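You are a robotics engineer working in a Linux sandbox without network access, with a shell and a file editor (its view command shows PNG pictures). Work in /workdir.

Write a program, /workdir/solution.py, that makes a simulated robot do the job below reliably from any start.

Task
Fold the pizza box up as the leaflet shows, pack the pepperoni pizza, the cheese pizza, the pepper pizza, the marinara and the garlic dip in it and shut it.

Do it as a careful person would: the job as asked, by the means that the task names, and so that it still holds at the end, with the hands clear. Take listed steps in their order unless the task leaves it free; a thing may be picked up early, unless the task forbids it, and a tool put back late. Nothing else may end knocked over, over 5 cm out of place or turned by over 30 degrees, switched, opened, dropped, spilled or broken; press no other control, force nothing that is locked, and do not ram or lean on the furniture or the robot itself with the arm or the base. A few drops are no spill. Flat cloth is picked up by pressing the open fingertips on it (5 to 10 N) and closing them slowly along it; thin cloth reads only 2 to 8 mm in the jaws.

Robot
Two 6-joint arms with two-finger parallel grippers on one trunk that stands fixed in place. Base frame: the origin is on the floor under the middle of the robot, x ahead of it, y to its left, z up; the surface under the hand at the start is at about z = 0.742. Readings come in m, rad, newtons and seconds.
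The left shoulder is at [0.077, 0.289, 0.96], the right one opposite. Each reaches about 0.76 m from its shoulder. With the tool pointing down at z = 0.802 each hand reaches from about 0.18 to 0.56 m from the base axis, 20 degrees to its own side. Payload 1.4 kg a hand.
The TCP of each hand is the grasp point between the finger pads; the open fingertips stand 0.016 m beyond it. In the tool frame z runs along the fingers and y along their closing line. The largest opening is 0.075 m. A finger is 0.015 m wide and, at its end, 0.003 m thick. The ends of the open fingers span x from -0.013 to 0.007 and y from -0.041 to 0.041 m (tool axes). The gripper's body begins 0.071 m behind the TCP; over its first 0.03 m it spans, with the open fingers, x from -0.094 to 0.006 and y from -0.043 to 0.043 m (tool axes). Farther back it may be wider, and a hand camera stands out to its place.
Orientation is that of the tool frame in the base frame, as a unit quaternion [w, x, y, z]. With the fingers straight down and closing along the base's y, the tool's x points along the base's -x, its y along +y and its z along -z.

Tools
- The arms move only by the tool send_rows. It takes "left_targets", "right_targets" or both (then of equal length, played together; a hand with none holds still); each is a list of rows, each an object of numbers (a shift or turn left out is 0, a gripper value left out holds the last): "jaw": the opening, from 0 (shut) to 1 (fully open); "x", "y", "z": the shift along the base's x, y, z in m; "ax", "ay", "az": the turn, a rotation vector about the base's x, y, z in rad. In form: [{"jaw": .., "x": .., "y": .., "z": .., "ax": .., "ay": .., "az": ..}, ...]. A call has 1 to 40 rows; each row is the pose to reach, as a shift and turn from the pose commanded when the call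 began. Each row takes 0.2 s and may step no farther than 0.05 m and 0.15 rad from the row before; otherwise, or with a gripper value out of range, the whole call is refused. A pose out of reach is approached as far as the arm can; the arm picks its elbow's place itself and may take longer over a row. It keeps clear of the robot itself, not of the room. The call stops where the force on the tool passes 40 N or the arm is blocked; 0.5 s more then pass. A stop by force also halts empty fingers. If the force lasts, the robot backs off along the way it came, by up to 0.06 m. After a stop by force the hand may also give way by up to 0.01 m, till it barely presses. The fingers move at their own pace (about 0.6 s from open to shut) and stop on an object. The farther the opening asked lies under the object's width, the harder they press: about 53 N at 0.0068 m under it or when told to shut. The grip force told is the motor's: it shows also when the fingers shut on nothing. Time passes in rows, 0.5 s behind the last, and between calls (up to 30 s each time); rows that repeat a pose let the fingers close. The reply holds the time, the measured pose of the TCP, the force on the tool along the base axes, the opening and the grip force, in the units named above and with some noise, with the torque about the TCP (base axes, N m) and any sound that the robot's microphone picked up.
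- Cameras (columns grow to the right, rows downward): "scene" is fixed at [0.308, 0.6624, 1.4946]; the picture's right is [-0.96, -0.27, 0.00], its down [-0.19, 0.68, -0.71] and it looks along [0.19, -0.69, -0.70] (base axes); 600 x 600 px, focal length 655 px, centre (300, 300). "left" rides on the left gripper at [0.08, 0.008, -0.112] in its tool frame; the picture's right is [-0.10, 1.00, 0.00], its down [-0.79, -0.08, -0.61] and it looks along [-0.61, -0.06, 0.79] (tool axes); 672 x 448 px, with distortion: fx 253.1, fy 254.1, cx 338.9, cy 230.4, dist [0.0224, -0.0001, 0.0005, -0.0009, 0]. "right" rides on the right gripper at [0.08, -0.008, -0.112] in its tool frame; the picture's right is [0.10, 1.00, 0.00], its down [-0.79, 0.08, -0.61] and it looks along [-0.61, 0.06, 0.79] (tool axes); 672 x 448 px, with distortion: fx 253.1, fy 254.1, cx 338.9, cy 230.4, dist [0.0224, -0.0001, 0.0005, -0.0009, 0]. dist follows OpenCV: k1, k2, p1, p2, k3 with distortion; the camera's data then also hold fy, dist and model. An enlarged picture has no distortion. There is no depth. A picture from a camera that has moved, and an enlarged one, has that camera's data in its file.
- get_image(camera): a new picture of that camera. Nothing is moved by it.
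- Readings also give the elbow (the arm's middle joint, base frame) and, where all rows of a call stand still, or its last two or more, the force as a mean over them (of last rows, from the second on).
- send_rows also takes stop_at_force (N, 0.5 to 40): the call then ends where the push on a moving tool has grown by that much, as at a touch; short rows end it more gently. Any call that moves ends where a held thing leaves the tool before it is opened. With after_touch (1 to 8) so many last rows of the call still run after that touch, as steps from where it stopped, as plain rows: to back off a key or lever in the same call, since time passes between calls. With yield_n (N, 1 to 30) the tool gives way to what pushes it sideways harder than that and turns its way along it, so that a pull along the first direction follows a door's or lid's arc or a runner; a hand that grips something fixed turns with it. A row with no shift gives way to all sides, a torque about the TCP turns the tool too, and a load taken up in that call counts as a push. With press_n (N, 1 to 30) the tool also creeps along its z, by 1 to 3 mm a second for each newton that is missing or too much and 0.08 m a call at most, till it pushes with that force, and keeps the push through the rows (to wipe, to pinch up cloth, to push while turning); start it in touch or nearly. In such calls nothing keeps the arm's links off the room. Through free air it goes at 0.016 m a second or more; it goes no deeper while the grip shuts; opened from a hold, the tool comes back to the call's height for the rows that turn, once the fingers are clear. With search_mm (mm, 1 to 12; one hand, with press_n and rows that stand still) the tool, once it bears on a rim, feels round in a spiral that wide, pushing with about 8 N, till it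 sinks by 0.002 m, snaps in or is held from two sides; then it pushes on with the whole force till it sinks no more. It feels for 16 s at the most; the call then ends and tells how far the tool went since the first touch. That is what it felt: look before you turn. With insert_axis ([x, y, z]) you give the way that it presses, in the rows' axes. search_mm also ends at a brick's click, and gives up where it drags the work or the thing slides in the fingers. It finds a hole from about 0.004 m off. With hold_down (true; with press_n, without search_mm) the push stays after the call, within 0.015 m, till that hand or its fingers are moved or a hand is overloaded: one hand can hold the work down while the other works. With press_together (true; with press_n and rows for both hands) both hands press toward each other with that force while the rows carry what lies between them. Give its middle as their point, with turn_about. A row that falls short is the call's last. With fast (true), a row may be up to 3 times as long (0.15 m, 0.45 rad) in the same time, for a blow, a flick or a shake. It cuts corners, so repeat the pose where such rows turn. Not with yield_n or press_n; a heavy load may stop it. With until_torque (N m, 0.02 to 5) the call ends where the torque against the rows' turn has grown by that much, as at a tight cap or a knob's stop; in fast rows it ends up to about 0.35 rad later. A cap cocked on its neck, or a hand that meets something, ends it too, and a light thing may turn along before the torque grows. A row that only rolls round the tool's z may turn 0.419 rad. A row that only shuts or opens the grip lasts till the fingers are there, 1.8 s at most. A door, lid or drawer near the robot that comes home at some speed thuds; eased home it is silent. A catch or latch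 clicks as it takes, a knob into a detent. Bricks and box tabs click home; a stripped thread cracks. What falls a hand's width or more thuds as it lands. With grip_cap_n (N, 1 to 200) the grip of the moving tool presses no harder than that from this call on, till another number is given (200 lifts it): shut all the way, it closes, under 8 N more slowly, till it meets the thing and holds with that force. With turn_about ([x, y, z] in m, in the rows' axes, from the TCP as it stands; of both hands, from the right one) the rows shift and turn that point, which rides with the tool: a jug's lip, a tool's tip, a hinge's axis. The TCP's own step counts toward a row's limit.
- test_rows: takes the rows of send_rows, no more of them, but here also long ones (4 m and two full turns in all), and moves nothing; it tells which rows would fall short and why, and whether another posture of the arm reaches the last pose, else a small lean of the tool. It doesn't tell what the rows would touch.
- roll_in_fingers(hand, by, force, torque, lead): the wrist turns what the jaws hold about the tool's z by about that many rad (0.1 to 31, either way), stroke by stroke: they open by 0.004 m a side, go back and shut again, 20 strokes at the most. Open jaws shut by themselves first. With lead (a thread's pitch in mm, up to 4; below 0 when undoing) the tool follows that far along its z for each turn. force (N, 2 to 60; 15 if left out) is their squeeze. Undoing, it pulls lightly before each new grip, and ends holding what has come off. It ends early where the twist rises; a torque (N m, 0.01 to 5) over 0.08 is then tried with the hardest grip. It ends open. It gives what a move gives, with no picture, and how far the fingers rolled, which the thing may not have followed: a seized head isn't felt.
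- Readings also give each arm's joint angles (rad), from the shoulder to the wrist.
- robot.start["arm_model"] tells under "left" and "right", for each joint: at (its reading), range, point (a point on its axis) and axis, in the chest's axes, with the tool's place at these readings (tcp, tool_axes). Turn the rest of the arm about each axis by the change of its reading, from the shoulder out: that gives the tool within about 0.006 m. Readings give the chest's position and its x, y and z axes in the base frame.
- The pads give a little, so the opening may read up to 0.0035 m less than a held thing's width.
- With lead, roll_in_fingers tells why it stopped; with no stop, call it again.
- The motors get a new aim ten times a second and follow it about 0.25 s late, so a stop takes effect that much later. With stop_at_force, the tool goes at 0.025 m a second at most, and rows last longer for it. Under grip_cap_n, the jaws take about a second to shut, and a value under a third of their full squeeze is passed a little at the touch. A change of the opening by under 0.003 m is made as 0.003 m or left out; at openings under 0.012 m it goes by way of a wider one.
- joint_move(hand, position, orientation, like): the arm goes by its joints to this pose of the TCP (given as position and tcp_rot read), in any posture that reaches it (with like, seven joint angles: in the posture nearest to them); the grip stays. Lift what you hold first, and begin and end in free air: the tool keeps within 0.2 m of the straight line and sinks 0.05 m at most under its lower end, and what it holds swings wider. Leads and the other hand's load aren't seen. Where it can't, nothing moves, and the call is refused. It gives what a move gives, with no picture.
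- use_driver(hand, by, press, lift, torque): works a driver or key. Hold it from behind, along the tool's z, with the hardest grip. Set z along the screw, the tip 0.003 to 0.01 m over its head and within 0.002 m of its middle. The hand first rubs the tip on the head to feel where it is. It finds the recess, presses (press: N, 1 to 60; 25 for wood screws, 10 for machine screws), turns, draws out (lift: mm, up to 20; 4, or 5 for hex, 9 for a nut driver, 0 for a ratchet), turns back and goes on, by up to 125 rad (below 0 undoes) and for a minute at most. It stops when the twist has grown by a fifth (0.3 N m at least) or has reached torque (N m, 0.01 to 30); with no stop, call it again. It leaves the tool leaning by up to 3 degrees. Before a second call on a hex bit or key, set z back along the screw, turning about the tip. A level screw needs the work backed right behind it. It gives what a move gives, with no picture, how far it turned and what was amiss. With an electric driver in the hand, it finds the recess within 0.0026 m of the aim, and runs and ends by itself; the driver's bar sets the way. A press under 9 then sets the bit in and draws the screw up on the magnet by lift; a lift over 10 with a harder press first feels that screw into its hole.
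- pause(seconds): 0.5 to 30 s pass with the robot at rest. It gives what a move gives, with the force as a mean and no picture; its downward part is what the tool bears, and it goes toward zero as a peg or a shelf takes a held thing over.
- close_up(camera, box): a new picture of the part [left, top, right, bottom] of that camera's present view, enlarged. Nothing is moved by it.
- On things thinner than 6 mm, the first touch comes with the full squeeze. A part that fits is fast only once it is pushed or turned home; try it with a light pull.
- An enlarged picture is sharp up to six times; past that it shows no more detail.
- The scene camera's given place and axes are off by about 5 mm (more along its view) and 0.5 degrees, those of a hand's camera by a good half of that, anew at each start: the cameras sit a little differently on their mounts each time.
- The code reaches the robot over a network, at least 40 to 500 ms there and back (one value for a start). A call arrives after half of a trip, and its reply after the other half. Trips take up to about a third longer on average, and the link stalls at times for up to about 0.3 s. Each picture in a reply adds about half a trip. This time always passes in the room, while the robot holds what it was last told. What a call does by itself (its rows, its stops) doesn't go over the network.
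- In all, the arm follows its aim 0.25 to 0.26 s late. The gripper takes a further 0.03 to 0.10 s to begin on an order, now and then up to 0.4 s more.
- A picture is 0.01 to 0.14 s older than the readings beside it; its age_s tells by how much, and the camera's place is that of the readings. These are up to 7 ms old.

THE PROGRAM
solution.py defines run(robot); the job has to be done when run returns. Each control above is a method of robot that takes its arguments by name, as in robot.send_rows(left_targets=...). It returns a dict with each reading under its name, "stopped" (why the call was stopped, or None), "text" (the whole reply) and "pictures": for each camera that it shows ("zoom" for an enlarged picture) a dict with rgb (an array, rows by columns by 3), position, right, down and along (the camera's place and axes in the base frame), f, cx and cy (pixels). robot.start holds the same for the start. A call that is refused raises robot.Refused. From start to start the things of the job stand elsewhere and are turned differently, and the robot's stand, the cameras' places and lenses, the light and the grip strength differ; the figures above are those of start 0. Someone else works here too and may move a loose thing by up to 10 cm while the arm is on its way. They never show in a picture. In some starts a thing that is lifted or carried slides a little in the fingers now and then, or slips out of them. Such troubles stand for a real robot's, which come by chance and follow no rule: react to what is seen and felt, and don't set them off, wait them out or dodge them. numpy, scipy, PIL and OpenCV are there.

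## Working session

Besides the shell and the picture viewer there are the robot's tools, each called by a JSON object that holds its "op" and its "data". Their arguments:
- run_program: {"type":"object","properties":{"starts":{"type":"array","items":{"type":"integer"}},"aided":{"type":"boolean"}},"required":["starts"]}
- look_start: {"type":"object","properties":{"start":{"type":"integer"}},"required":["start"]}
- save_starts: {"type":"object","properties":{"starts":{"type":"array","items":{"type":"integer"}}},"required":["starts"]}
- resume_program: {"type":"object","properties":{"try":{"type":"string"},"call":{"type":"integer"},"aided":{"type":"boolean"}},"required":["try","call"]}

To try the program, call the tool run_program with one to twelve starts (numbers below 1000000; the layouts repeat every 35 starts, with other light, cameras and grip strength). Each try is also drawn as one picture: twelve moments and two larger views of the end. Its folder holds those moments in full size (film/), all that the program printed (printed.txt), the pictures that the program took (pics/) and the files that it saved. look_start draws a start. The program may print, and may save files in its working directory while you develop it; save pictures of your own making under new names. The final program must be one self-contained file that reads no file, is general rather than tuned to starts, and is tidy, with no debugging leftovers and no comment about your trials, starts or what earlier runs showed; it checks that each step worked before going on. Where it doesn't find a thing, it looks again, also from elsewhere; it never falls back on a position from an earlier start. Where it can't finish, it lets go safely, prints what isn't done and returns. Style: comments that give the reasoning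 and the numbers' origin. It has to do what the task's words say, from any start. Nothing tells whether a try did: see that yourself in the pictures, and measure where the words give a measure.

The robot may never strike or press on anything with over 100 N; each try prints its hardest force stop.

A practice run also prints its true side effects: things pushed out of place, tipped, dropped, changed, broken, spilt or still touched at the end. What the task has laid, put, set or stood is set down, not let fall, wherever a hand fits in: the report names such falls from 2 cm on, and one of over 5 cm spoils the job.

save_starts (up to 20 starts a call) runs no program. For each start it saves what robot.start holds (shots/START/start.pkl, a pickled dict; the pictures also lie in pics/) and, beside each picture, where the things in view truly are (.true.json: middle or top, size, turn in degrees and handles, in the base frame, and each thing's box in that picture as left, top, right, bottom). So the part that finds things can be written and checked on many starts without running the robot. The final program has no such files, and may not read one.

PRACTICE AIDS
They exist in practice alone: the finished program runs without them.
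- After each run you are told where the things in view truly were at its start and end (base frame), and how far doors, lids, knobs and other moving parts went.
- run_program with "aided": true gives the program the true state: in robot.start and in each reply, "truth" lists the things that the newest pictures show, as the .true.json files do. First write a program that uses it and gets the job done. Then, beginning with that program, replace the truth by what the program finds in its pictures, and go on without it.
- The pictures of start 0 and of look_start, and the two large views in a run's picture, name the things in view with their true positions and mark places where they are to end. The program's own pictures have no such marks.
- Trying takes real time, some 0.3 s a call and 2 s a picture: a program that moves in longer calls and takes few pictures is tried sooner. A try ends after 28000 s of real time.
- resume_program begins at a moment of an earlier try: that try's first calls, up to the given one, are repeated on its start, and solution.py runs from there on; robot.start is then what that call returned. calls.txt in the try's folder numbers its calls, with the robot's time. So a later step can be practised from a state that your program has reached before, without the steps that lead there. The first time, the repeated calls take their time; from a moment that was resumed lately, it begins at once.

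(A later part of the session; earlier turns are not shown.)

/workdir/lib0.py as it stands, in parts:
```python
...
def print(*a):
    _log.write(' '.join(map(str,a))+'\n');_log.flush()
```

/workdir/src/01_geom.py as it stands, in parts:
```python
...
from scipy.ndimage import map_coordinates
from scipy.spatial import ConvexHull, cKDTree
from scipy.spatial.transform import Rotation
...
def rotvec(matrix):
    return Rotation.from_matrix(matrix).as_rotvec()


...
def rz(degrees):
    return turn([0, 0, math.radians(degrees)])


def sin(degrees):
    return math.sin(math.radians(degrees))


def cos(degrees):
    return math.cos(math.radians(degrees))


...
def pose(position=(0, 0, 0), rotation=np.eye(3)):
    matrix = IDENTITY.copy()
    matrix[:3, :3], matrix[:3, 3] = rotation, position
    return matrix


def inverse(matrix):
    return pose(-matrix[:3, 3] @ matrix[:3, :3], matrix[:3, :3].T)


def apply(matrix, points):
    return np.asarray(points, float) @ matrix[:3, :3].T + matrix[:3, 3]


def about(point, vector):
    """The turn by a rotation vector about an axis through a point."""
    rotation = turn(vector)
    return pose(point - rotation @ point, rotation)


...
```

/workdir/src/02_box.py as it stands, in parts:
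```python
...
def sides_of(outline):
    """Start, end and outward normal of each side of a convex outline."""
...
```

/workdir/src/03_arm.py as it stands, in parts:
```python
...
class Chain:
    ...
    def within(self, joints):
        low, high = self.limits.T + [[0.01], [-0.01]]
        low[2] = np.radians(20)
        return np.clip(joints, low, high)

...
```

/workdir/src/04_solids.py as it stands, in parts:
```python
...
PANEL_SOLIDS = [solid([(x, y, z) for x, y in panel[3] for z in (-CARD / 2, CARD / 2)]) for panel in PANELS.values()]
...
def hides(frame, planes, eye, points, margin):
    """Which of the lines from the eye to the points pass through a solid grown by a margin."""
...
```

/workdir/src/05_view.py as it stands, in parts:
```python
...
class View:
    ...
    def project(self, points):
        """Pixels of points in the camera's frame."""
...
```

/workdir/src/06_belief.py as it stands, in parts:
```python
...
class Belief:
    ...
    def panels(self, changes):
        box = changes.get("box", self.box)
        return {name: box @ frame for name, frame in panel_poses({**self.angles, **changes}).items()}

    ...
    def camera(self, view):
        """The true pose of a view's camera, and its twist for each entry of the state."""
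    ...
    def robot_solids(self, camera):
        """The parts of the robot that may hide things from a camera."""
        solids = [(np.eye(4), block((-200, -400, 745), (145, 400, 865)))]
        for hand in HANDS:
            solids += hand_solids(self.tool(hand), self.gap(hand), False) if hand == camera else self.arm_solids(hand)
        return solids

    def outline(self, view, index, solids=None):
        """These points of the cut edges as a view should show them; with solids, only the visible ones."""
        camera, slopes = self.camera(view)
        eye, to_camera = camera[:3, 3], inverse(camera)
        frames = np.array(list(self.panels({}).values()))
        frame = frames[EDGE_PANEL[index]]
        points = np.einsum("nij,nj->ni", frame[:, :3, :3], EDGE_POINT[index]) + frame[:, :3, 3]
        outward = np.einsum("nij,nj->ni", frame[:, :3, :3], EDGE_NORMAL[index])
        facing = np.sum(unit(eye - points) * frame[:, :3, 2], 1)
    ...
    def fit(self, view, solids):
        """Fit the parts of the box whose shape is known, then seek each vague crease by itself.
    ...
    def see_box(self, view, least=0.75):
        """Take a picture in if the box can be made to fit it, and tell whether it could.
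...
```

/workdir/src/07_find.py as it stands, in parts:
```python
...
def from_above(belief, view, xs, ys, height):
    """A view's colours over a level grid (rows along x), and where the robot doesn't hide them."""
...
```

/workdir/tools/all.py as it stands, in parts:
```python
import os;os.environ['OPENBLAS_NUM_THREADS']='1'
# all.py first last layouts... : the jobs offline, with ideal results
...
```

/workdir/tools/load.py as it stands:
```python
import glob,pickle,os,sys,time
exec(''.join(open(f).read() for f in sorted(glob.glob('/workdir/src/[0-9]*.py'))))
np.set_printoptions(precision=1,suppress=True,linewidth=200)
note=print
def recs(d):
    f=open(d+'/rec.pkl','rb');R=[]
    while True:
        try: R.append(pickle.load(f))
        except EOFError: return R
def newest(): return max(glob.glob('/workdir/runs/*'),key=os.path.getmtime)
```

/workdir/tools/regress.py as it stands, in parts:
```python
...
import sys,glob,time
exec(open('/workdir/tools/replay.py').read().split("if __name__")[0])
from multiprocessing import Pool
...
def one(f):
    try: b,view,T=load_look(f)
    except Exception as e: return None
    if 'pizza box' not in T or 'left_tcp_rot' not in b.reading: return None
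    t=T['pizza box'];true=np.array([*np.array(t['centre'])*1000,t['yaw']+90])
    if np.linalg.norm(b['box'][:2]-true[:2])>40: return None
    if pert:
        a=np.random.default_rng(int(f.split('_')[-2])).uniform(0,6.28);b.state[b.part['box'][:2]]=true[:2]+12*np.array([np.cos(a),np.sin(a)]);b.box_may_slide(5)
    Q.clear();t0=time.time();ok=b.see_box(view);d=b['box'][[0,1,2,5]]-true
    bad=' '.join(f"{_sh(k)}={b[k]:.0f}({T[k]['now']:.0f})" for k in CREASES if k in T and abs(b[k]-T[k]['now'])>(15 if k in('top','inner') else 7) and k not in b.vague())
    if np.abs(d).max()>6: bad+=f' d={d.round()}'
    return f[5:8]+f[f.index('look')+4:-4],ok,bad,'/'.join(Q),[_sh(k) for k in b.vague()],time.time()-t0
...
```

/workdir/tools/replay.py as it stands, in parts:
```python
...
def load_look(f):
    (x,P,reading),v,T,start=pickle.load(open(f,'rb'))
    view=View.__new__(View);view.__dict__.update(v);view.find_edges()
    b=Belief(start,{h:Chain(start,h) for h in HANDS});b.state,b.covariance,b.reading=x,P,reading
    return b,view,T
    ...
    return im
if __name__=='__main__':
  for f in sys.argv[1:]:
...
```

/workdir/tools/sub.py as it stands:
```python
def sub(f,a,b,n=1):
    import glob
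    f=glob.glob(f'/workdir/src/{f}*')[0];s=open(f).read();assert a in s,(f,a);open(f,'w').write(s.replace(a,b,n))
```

View /workdir/v/m.png

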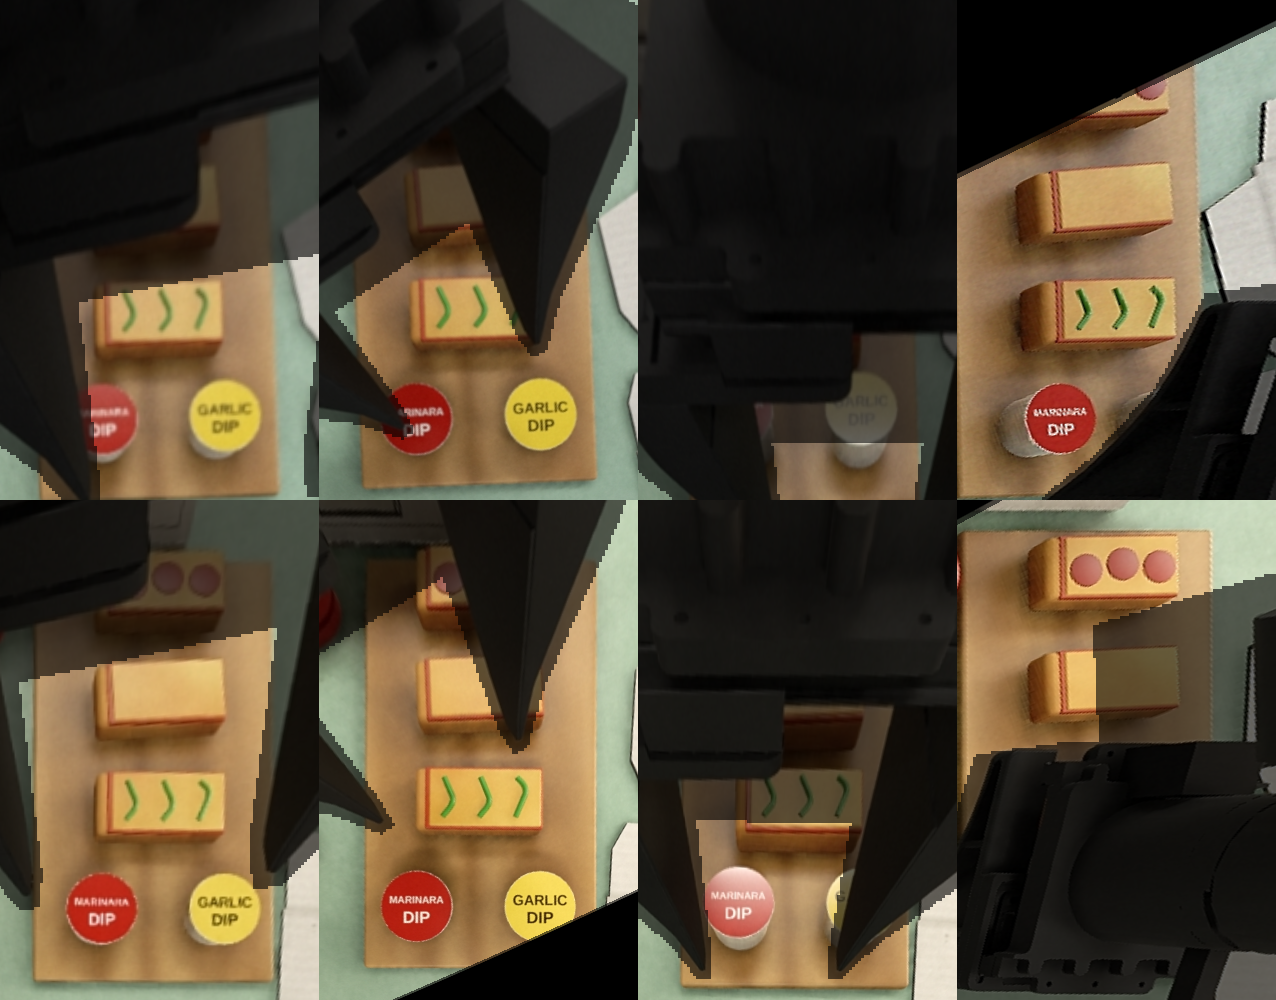

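```bash
cd /workdir && cat > src/12_food.py <<'E'


# ---------------------------------------------------------------------------------------------
# Finding the food by the outline of its top: a pizza's cheese, which is ringed with sauce, and
# a dip's lid. A thing's frame lies in the middle of its foot, with x away from a pizza's crust.
# ---------------------------------------------------------------------------------------------

def ring(radius):
    """Points round a circle, and their outward normals."""
    normals = np.array([(cos(angle), sin(angle)) for angle in range(0, 360, 6)])
    return radius * normals, normals


def oblong(first, last, half):
    start, end, normals = sides_of([(first, -half), (last, -half), (last, half), (first, half)])
    return np.linspace(start, end, 17, axis=1)[:, 1:-1].reshape(-1, 2), np.repeat(normals, 15, 0)


# Sizes as measured in pictures: the whole thing, the height of the outline, its points and their normals.
Shape = namedtuple("Shape", "size level points normals")
PIZZA = Shape(np.array([86.0, 42, 19]), 16.0, *oblong(-31, 41, 19))
DIP = Shape(np.array([45.0, 45, 21]), 21.0, *ring(22.5))
FOOD = {"pepper pizza": PIZZA, "cheese pizza": PIZZA, "pepperoni pizza": PIZZA, "garlic dip": DIP, "marinara": DIP}


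def tint(name, colours):
    """How red or yellow colours are, as this thing's top is."""
    red, green, blue = np.moveaxis(np.log(colours + 40), -1, 0)
    return red - green if name == "marinara" else np.minimum(red, green) - (0.35 if FOOD[name] is PIZZA else 0.7) * blue


def named(shape, colours):
    """Which of the things of this shape has a top of these colours, if any."""
    red, green, blue = colours.T
    hue = 60 * (green - blue) / np.maximum(red - np.minimum(green, blue), 1)
    coloured = colours.min(1) < 0.8 * colours.max(1)
    reds, yellows, greens = (np.mean(coloured & (low < hue) & (hue < high)) for low, high in ((-25, 18), (33, 66), (66, 1e6)))
    if shape is DIP:
        # Both lids bear print, which other round things don't.
        printed = np.percentile(green, 95) > 1.15 * np.percentile(green, 5)
        return printed and ("marinara" if reds > 0.5 else "garlic dip" if yellows > 0.7 else None)
    return yellows > 0.3 and ("pepperoni pizza" if reds > 0.2 else "pepper pizza" if greens > 0.03 else "cheese pizza")


def likely_places(name, colours, seen, step):
    """(row, column, yaw) where the edges in a picture from above best follow a thing's outline."""
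    shape, image = FOOD[name], cv2.GaussianBlur(tint(name, colours), (0, 0), 0.8)
    slopes = np.dstack([cv2.Sobel(image, -1, 0, 1), cv2.Sobel(image, -1, 1, 0)]) / 8
    slopes *= cv2.erode(np.float32(seen), np.ones((5, 5)))[..., None] / (np.linalg.norm(slopes, axis=2, keepdims=True) + 0.03)
    half, yaws, scores = int(50 / step), range(0, 180, 5) if shape is PIZZA else [0], []
    for yaw in yaws:
        template, rotation = np.zeros((2 * half + 1, 2 * half + 1, 2), np.float32), rz(yaw)[:2, :2]
        np.subtract.at(template, tuple(np.int32(shape.points @ rotation.T / step + half + 0.5).T), shape.normals @ rotation.T)
        scores.append(cv2.matchTemplate(slopes, template, cv2.TM_CCORR) / len(shape.points))
    best = np.max(scores, 0)
    rows, columns = np.nonzero((best > 0.25) & (best == cv2.dilate(best, np.ones((half, half)))))
    order = np.argsort(-best[rows, columns])[:6]
    return [(row + half, column + half, yaws[np.argmax([score[row, column] for score in scores])])
            for row, column in zip(rows[order], columns[order])]


def fit_food(belief, view, name, guess):
    """Draw a thing's outline onto a picture from a guess of its pose. Gives how well it fits (0 to 1) and the pose."""
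    shape, (camera, _) = FOOD[name], belief.camera(view)
    colours = cv2.GaussianBlur(view.rgb.astype(np.float32), (0, 0), 0.7)
    image, to_camera = tint(name, colours), inverse(camera)

    def on_top(place, points):
        return apply(place, np.c_[points, np.full(len(points), shape.level)])

    def sample(picture, points):
        return map_coordinates(picture, view.project(apply(to_camera, points)).T[::-1], order=1, mode="nearest")

    def visible(points):
        hidden = [hides(*part, camera[:3, 3], points, 1) for part in belief.robot_solids(view.camera) + belief.box_solids()]
        return view.within(view.project(apply(to_camera, points))) & ~np.any(hidden, 0)

    def colours_at(points):
        return np.transpose([sample(colours[..., channel], points) for channel in range(3)])

    def moved(change):
        return guess @ pose(change[:3], rz(change[3]))

    def contrast(change, reach):
        inner, outer = (sample(image, on_top(moved(change), (shape.points + way * shape.normals)[shown])) for way in (-reach, reach))
        return np.tanh((inner - outer) / 0.2)

    shown, change = visible(on_top(guess, shape.points + 2 * shape.normals)), np.zeros(4)
    if shown.mean() < 0.5:
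        return 0, guess
    for reach in (3.0, 1.2):
        change = minimize(lambda change: (change[2] / 60) ** 2 - contrast(change, reach).mean(), change, method="Nelder-Mead",
                          options={"initial_simplex": change + reach * np.eye(5, 4), "xatol": 0.1, "fatol": 0.001}).x
    place = moved(change)
    middle = shape.points.mean(0)
    inside = on_top(place, np.vstack([middle + share * (shape.points - middle) for share in (0.2, 0.35, 0.5, 0.65, 0.8)]))
    inside = inside[visible(inside)]
    if len(inside) < 150 or named(shape, colours_at(inside)) != name:
        return 0, guess
    if shape is PIZZA:    # the crust is a stronger orange than anything that lies beyond the other end
        turned = place @ about(np.r_[middle, 0], (0, 0, np.pi))
        crust = np.c_[np.full(9, -39), np.linspace(-12, 12, 9)]
        place = max(place, turned, key=lambda place: np.median(colours_at(on_top(place, crust)) @ (1, 0, -1)))
    return np.mean(contrast(change, 1.5) > 0.25) * min(shown.mean() + 0.3, 1), place


def find_food(belief, view, names, middle, reach=190):
    """The poses of those of these things that a picture shows within reach of a point."""
    step, found = 2.0, {}
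    xs, ys = (np.arange(value - reach, value + reach, step) for value in middle[:2])
    height = belief["box"][2] + 22    # the tops, be it on the board, on the table or in the box
    colours, seen = from_above(belief, view, xs, ys, height)
    for name in names:
        fits = [fit_food(belief, view, name, pose((xs[row], ys[column], height - FOOD[name].level), rz(yaw)))
                for row, column, yaw in likely_places(name, colours, seen, step)]
        score, place = max(fits, key=lambda fit: fit[0], default=(0, None))
        tell_food(name,fits)    # DEV
        if score > 0.72:
            found[name] = place
    return found
E
cat > /tmp/e.py <<'E'
exec(open('/workdir/tools/sub.py').read())
sub('01','from scipy.spatial import Convex','from scipy.optimize import minimize\nfrom scipy.spatial import Convex')
sub('06','''    def outline(self, view''','''    def box_solids(self):
        return list(zip(self.panels({}).values(), PANEL_SOLIDS))

    def outline(self, view''')
E
python3 /tmp/e.py; cat > tools/food.py <<'E'
# food.py glob... : the food finder on saved pictures, against the truth
import os;os.environ["OPENBLAS_NUM_THREADS"]="1"
exec(open('/workdir/tools/replay.py').read().split("if __name__")[0])
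from multiprocessing import Pool
F={}
def tell_food(n,fits): F[n]=fits
def one(f):
    try: b,v,T=load_look(f)
    except Exception: return []
    if not any(n in T for n in FOOD) or 'left_tcp_rot' not in b.reading: return []
    if 'look' in f and not b.see_box(v): return []
    mid=np.mean([T[n]['centre'] for n in FOOD if n in T],0)*1000;t0=time.time()
    found=find_food(b,v,FOOD,mid,260);out=[];cam=b.camera(v)[0]
    for n in FOOD:
        sc=sorted((s for s,_ in F[n]),reverse=True)+[0,0]
        if n not in T:
            if n in found: out.append((f,n,-1,sc[0],sc[1],np.r_[found[n][:3,3],0],0))
            continue
        c=np.array(T[n]['centre'])*1000;c[2]-=FOOD[n].size[2]/2;P=pose(c,rz(T[n]['yaw']));s=FOOD[n]
        pts=apply(P,np.c_[s.points,np.full(len(s.points),s.level)])
        vis=(v.within(v.project(apply(inverse(cam),pts)))&~np.any([hides(*p,cam[:3,3],pts,1) for p in b.robot_solids(v.camera)+b.box_solids()],0)).mean()
        d=np.r_[found[n][:3,3]-c,np.degrees(rotvec(found[n][:3,:3]@P[:3,:3].T)[2])*(s is PIZZA)] if n in found else None
        out.append((f,n,vis,sc[0],sc[1],d,cam[:3,3]-c))
    return out
if __name__=='__main__':
    R=sum(Pool(2).map(one,sorted(sum((glob.glob(g) for g in sys.argv[1:] if g[0]!='-'),[]))),[])
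    for f,n,vis,s,s2,d,e in R:
        bad=(d is None and vis>.85 and np.hypot(*e[:2])<1.2*e[2]) or d is not None and (np.abs(d).max()>float(os.environ.get('D',9)))
        if bad or '-v' in sys.argv and d is not None: print(f[f.index('runs')+5:-4].replace('start',''),n,f'vis {vis:.2f} s {s:.2f}/{s2:.2f}',d,np.round(e))
    print(len(R),'found',sum(r[5] is not None for r in R))
E
time python3 tools/food.py -v 'runs/074_start[57]/food*'
```

```text
074_5/food_021_left pepper pizza vis 1.00 s 1.00/0.00 [-8.8  1.3  5.4 -0.5] [-216.   45.  290.]
074_5/food_021_left garlic dip vis 1.00 s 1.00/0.58 [-6.  -0.3  0.2  0. ] [-146.   87.  290.]
074_5/food_021_left marinara vis 0.65 s 0.98/0.00 [-3.2 -0.2 -4.   0. ] [-143.    7.  290.]
074_5/food_023_left pepper pizza vis 0.62 s 1.00/0.00 [-5.3 12.5  4.3  0.3] [-110.    5.  212.]
074_5/food_023_left garlic dip vis 1.00 s 1.00/0.63 [-4.3  1.6  0.7  0. ] [-40.  47. 212.]
074_5/food_023_left marinara vis 0.85 s 1.00/0.00 [-3.5  3.2 -5.1  0. ] [-37. -33. 212.]
074_5/food_027_left pepper pizza vis 0.98 s 1.00/0.00 [-5.5  4.5  6.3 -0.4] [-83.  48. 195.]
074_5/food_027_left cheese pizza vis 0.80 s 1.00/0.58 [ -5.4  -4.8   5.9 179.3] [-157.   46.  195.]
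074_5/food_027_left garlic dip vis 1.00 s 1.00/0.58 [-4.3  1.5  0.2  0. ] [-13.  90. 195.]
074_5/food_027_left marinara vis 0.93 s 1.00/0.82 [-4.1  1.8 -4.   0. ] [-10.  10. 195.]
074_5/food_029_scene pepper pizza vis 1.00 s 1.00/0.00 [-6.2  7.4  5.2 -0.5] [-277.  754.  637.]
074_5/food_029_scene cheese pizza vis 1.00 s 1.00/0.55 [-3.   0.5 -0.9 -0.5] [-351.  752.  637.]
074_5/food_029_scene marinara vis 1.00 s 1.00/0.00 [-2.7 -4.9 -6.2  0. ] [-204.  716.  637.]
074_7/food_022_left pepper pizza vis 1.00 s 0.00/0.00 None [-164.   40.  277.]
074_7/food_022_left cheese pizza vis 1.00 s 1.00/1.00 [-67.4   8.5   4.   -3.4] [-238.   46.  277.]
074_7/food_022_left pepperoni pizza vis 1.00 s 0.00/0.00 None [-311.   51.  277.]
074_7/food_022_left garlic dip vis 1.00 s 1.00/0.62 [10.2  1.3 -2.   0. ] [-89.  75. 277.]
074_7/food_022_left marinara vis 1.00 s 1.00/0.00 [12.5  1.7 -8.2  0. ] [-95.  -5. 277.]
074_7/food_024_left pepper pizza vis 0.95 s 1.00/0.65 [   9.8   -4.1    4.1 -179.7] [-14.  29. 205.]
074_7/food_024_left cheese pizza vis 1.00 s 1.00/0.53 [8.9 7.4 5.7 0. ] [-88.  35. 205.]
074_7/food_024_left garlic dip vis 0.67 s 1.00/0.65 [10.7  3.7 -2.6  0. ] [ 61.  64. 205.]
074_7/food_024_left marinara vis 1.00 s 1.00/0.00 [ 8.7  5.  -6.4  0. ] [ 55. -16. 205.]
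074_7/food_026_left pepper pizza vis 0.73 s 0.82/0.00 [ 14.1   2.4  -5.2 179.6] [-139.   27.  176.]
074_7/food_026_left garlic dip vis 0.85 s 1.00/0.48 [ 9.8  1.9 -2.3  0. ] [-64.  62. 176.]
074_7/food_026_left marinara vis 0.90 s 1.00/0.00 [12.2  2.6 -6.3  0. ] [-70. -18. 176.]
074_7/food_028_left pepper pizza vis 0.52 s 0.85/0.00 [11.3  2.6 -2.4 -0.6] [-45.  16. 134.]
074_7/food_028_left cheese pizza vis 1.00 s 1.00/0.00 [ 7.2  6.   3.1 -0.7] [-119.   22.  134.]
074_7/food_028_left marinara vis 0.00 s 0.82/0.75 [198.8  58.1   0.7   0. ] [ 24. -29. 134.]
074_7/food_030_scene cheese pizza vis 0.92 s 1.00/0.63 [ 8.9  6.9  3.  -0.2] [-435.  847. 1174.]
074_7/food_030_scene pepperoni pizza vis 1.00 s 0.78/0.00 [  13.7    4.9   -4.8 -179.6] [-508.  852. 1174.]
074_7/food_030_scene marinara vis 0.00 s 0.82/0.00 [224.3  89.6  -8.5   0. ] [-292.  796. 1174.]
50 found 29
real	0m7.566s
user	0m12.010s
sys	0m0.117s
```

```bash
cd /workdir && ls && wc -l src/*.py
```

```text
dry
exp.py
exp0.py
exp_lid.py
last
lib0.py
m.pkl
mk
old
pics
runs
shots
solution.py
src
start0
tools
v
    91 src/01_geom.py
   131 src/02_box.py
    61 src/03_arm.py
    88 src/04_solids.py
    75 src/05_view.py
   338 src/06_belief.py
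    56 src/07_find.py
   435 src/08_motion.py
   259 src/09_fold.py
   170 src/10_front.py
   148 src/11_lid.py
   120 src/12_food.py
    82 src/14_main.py
    86 src/dev.py
  2140 total
```

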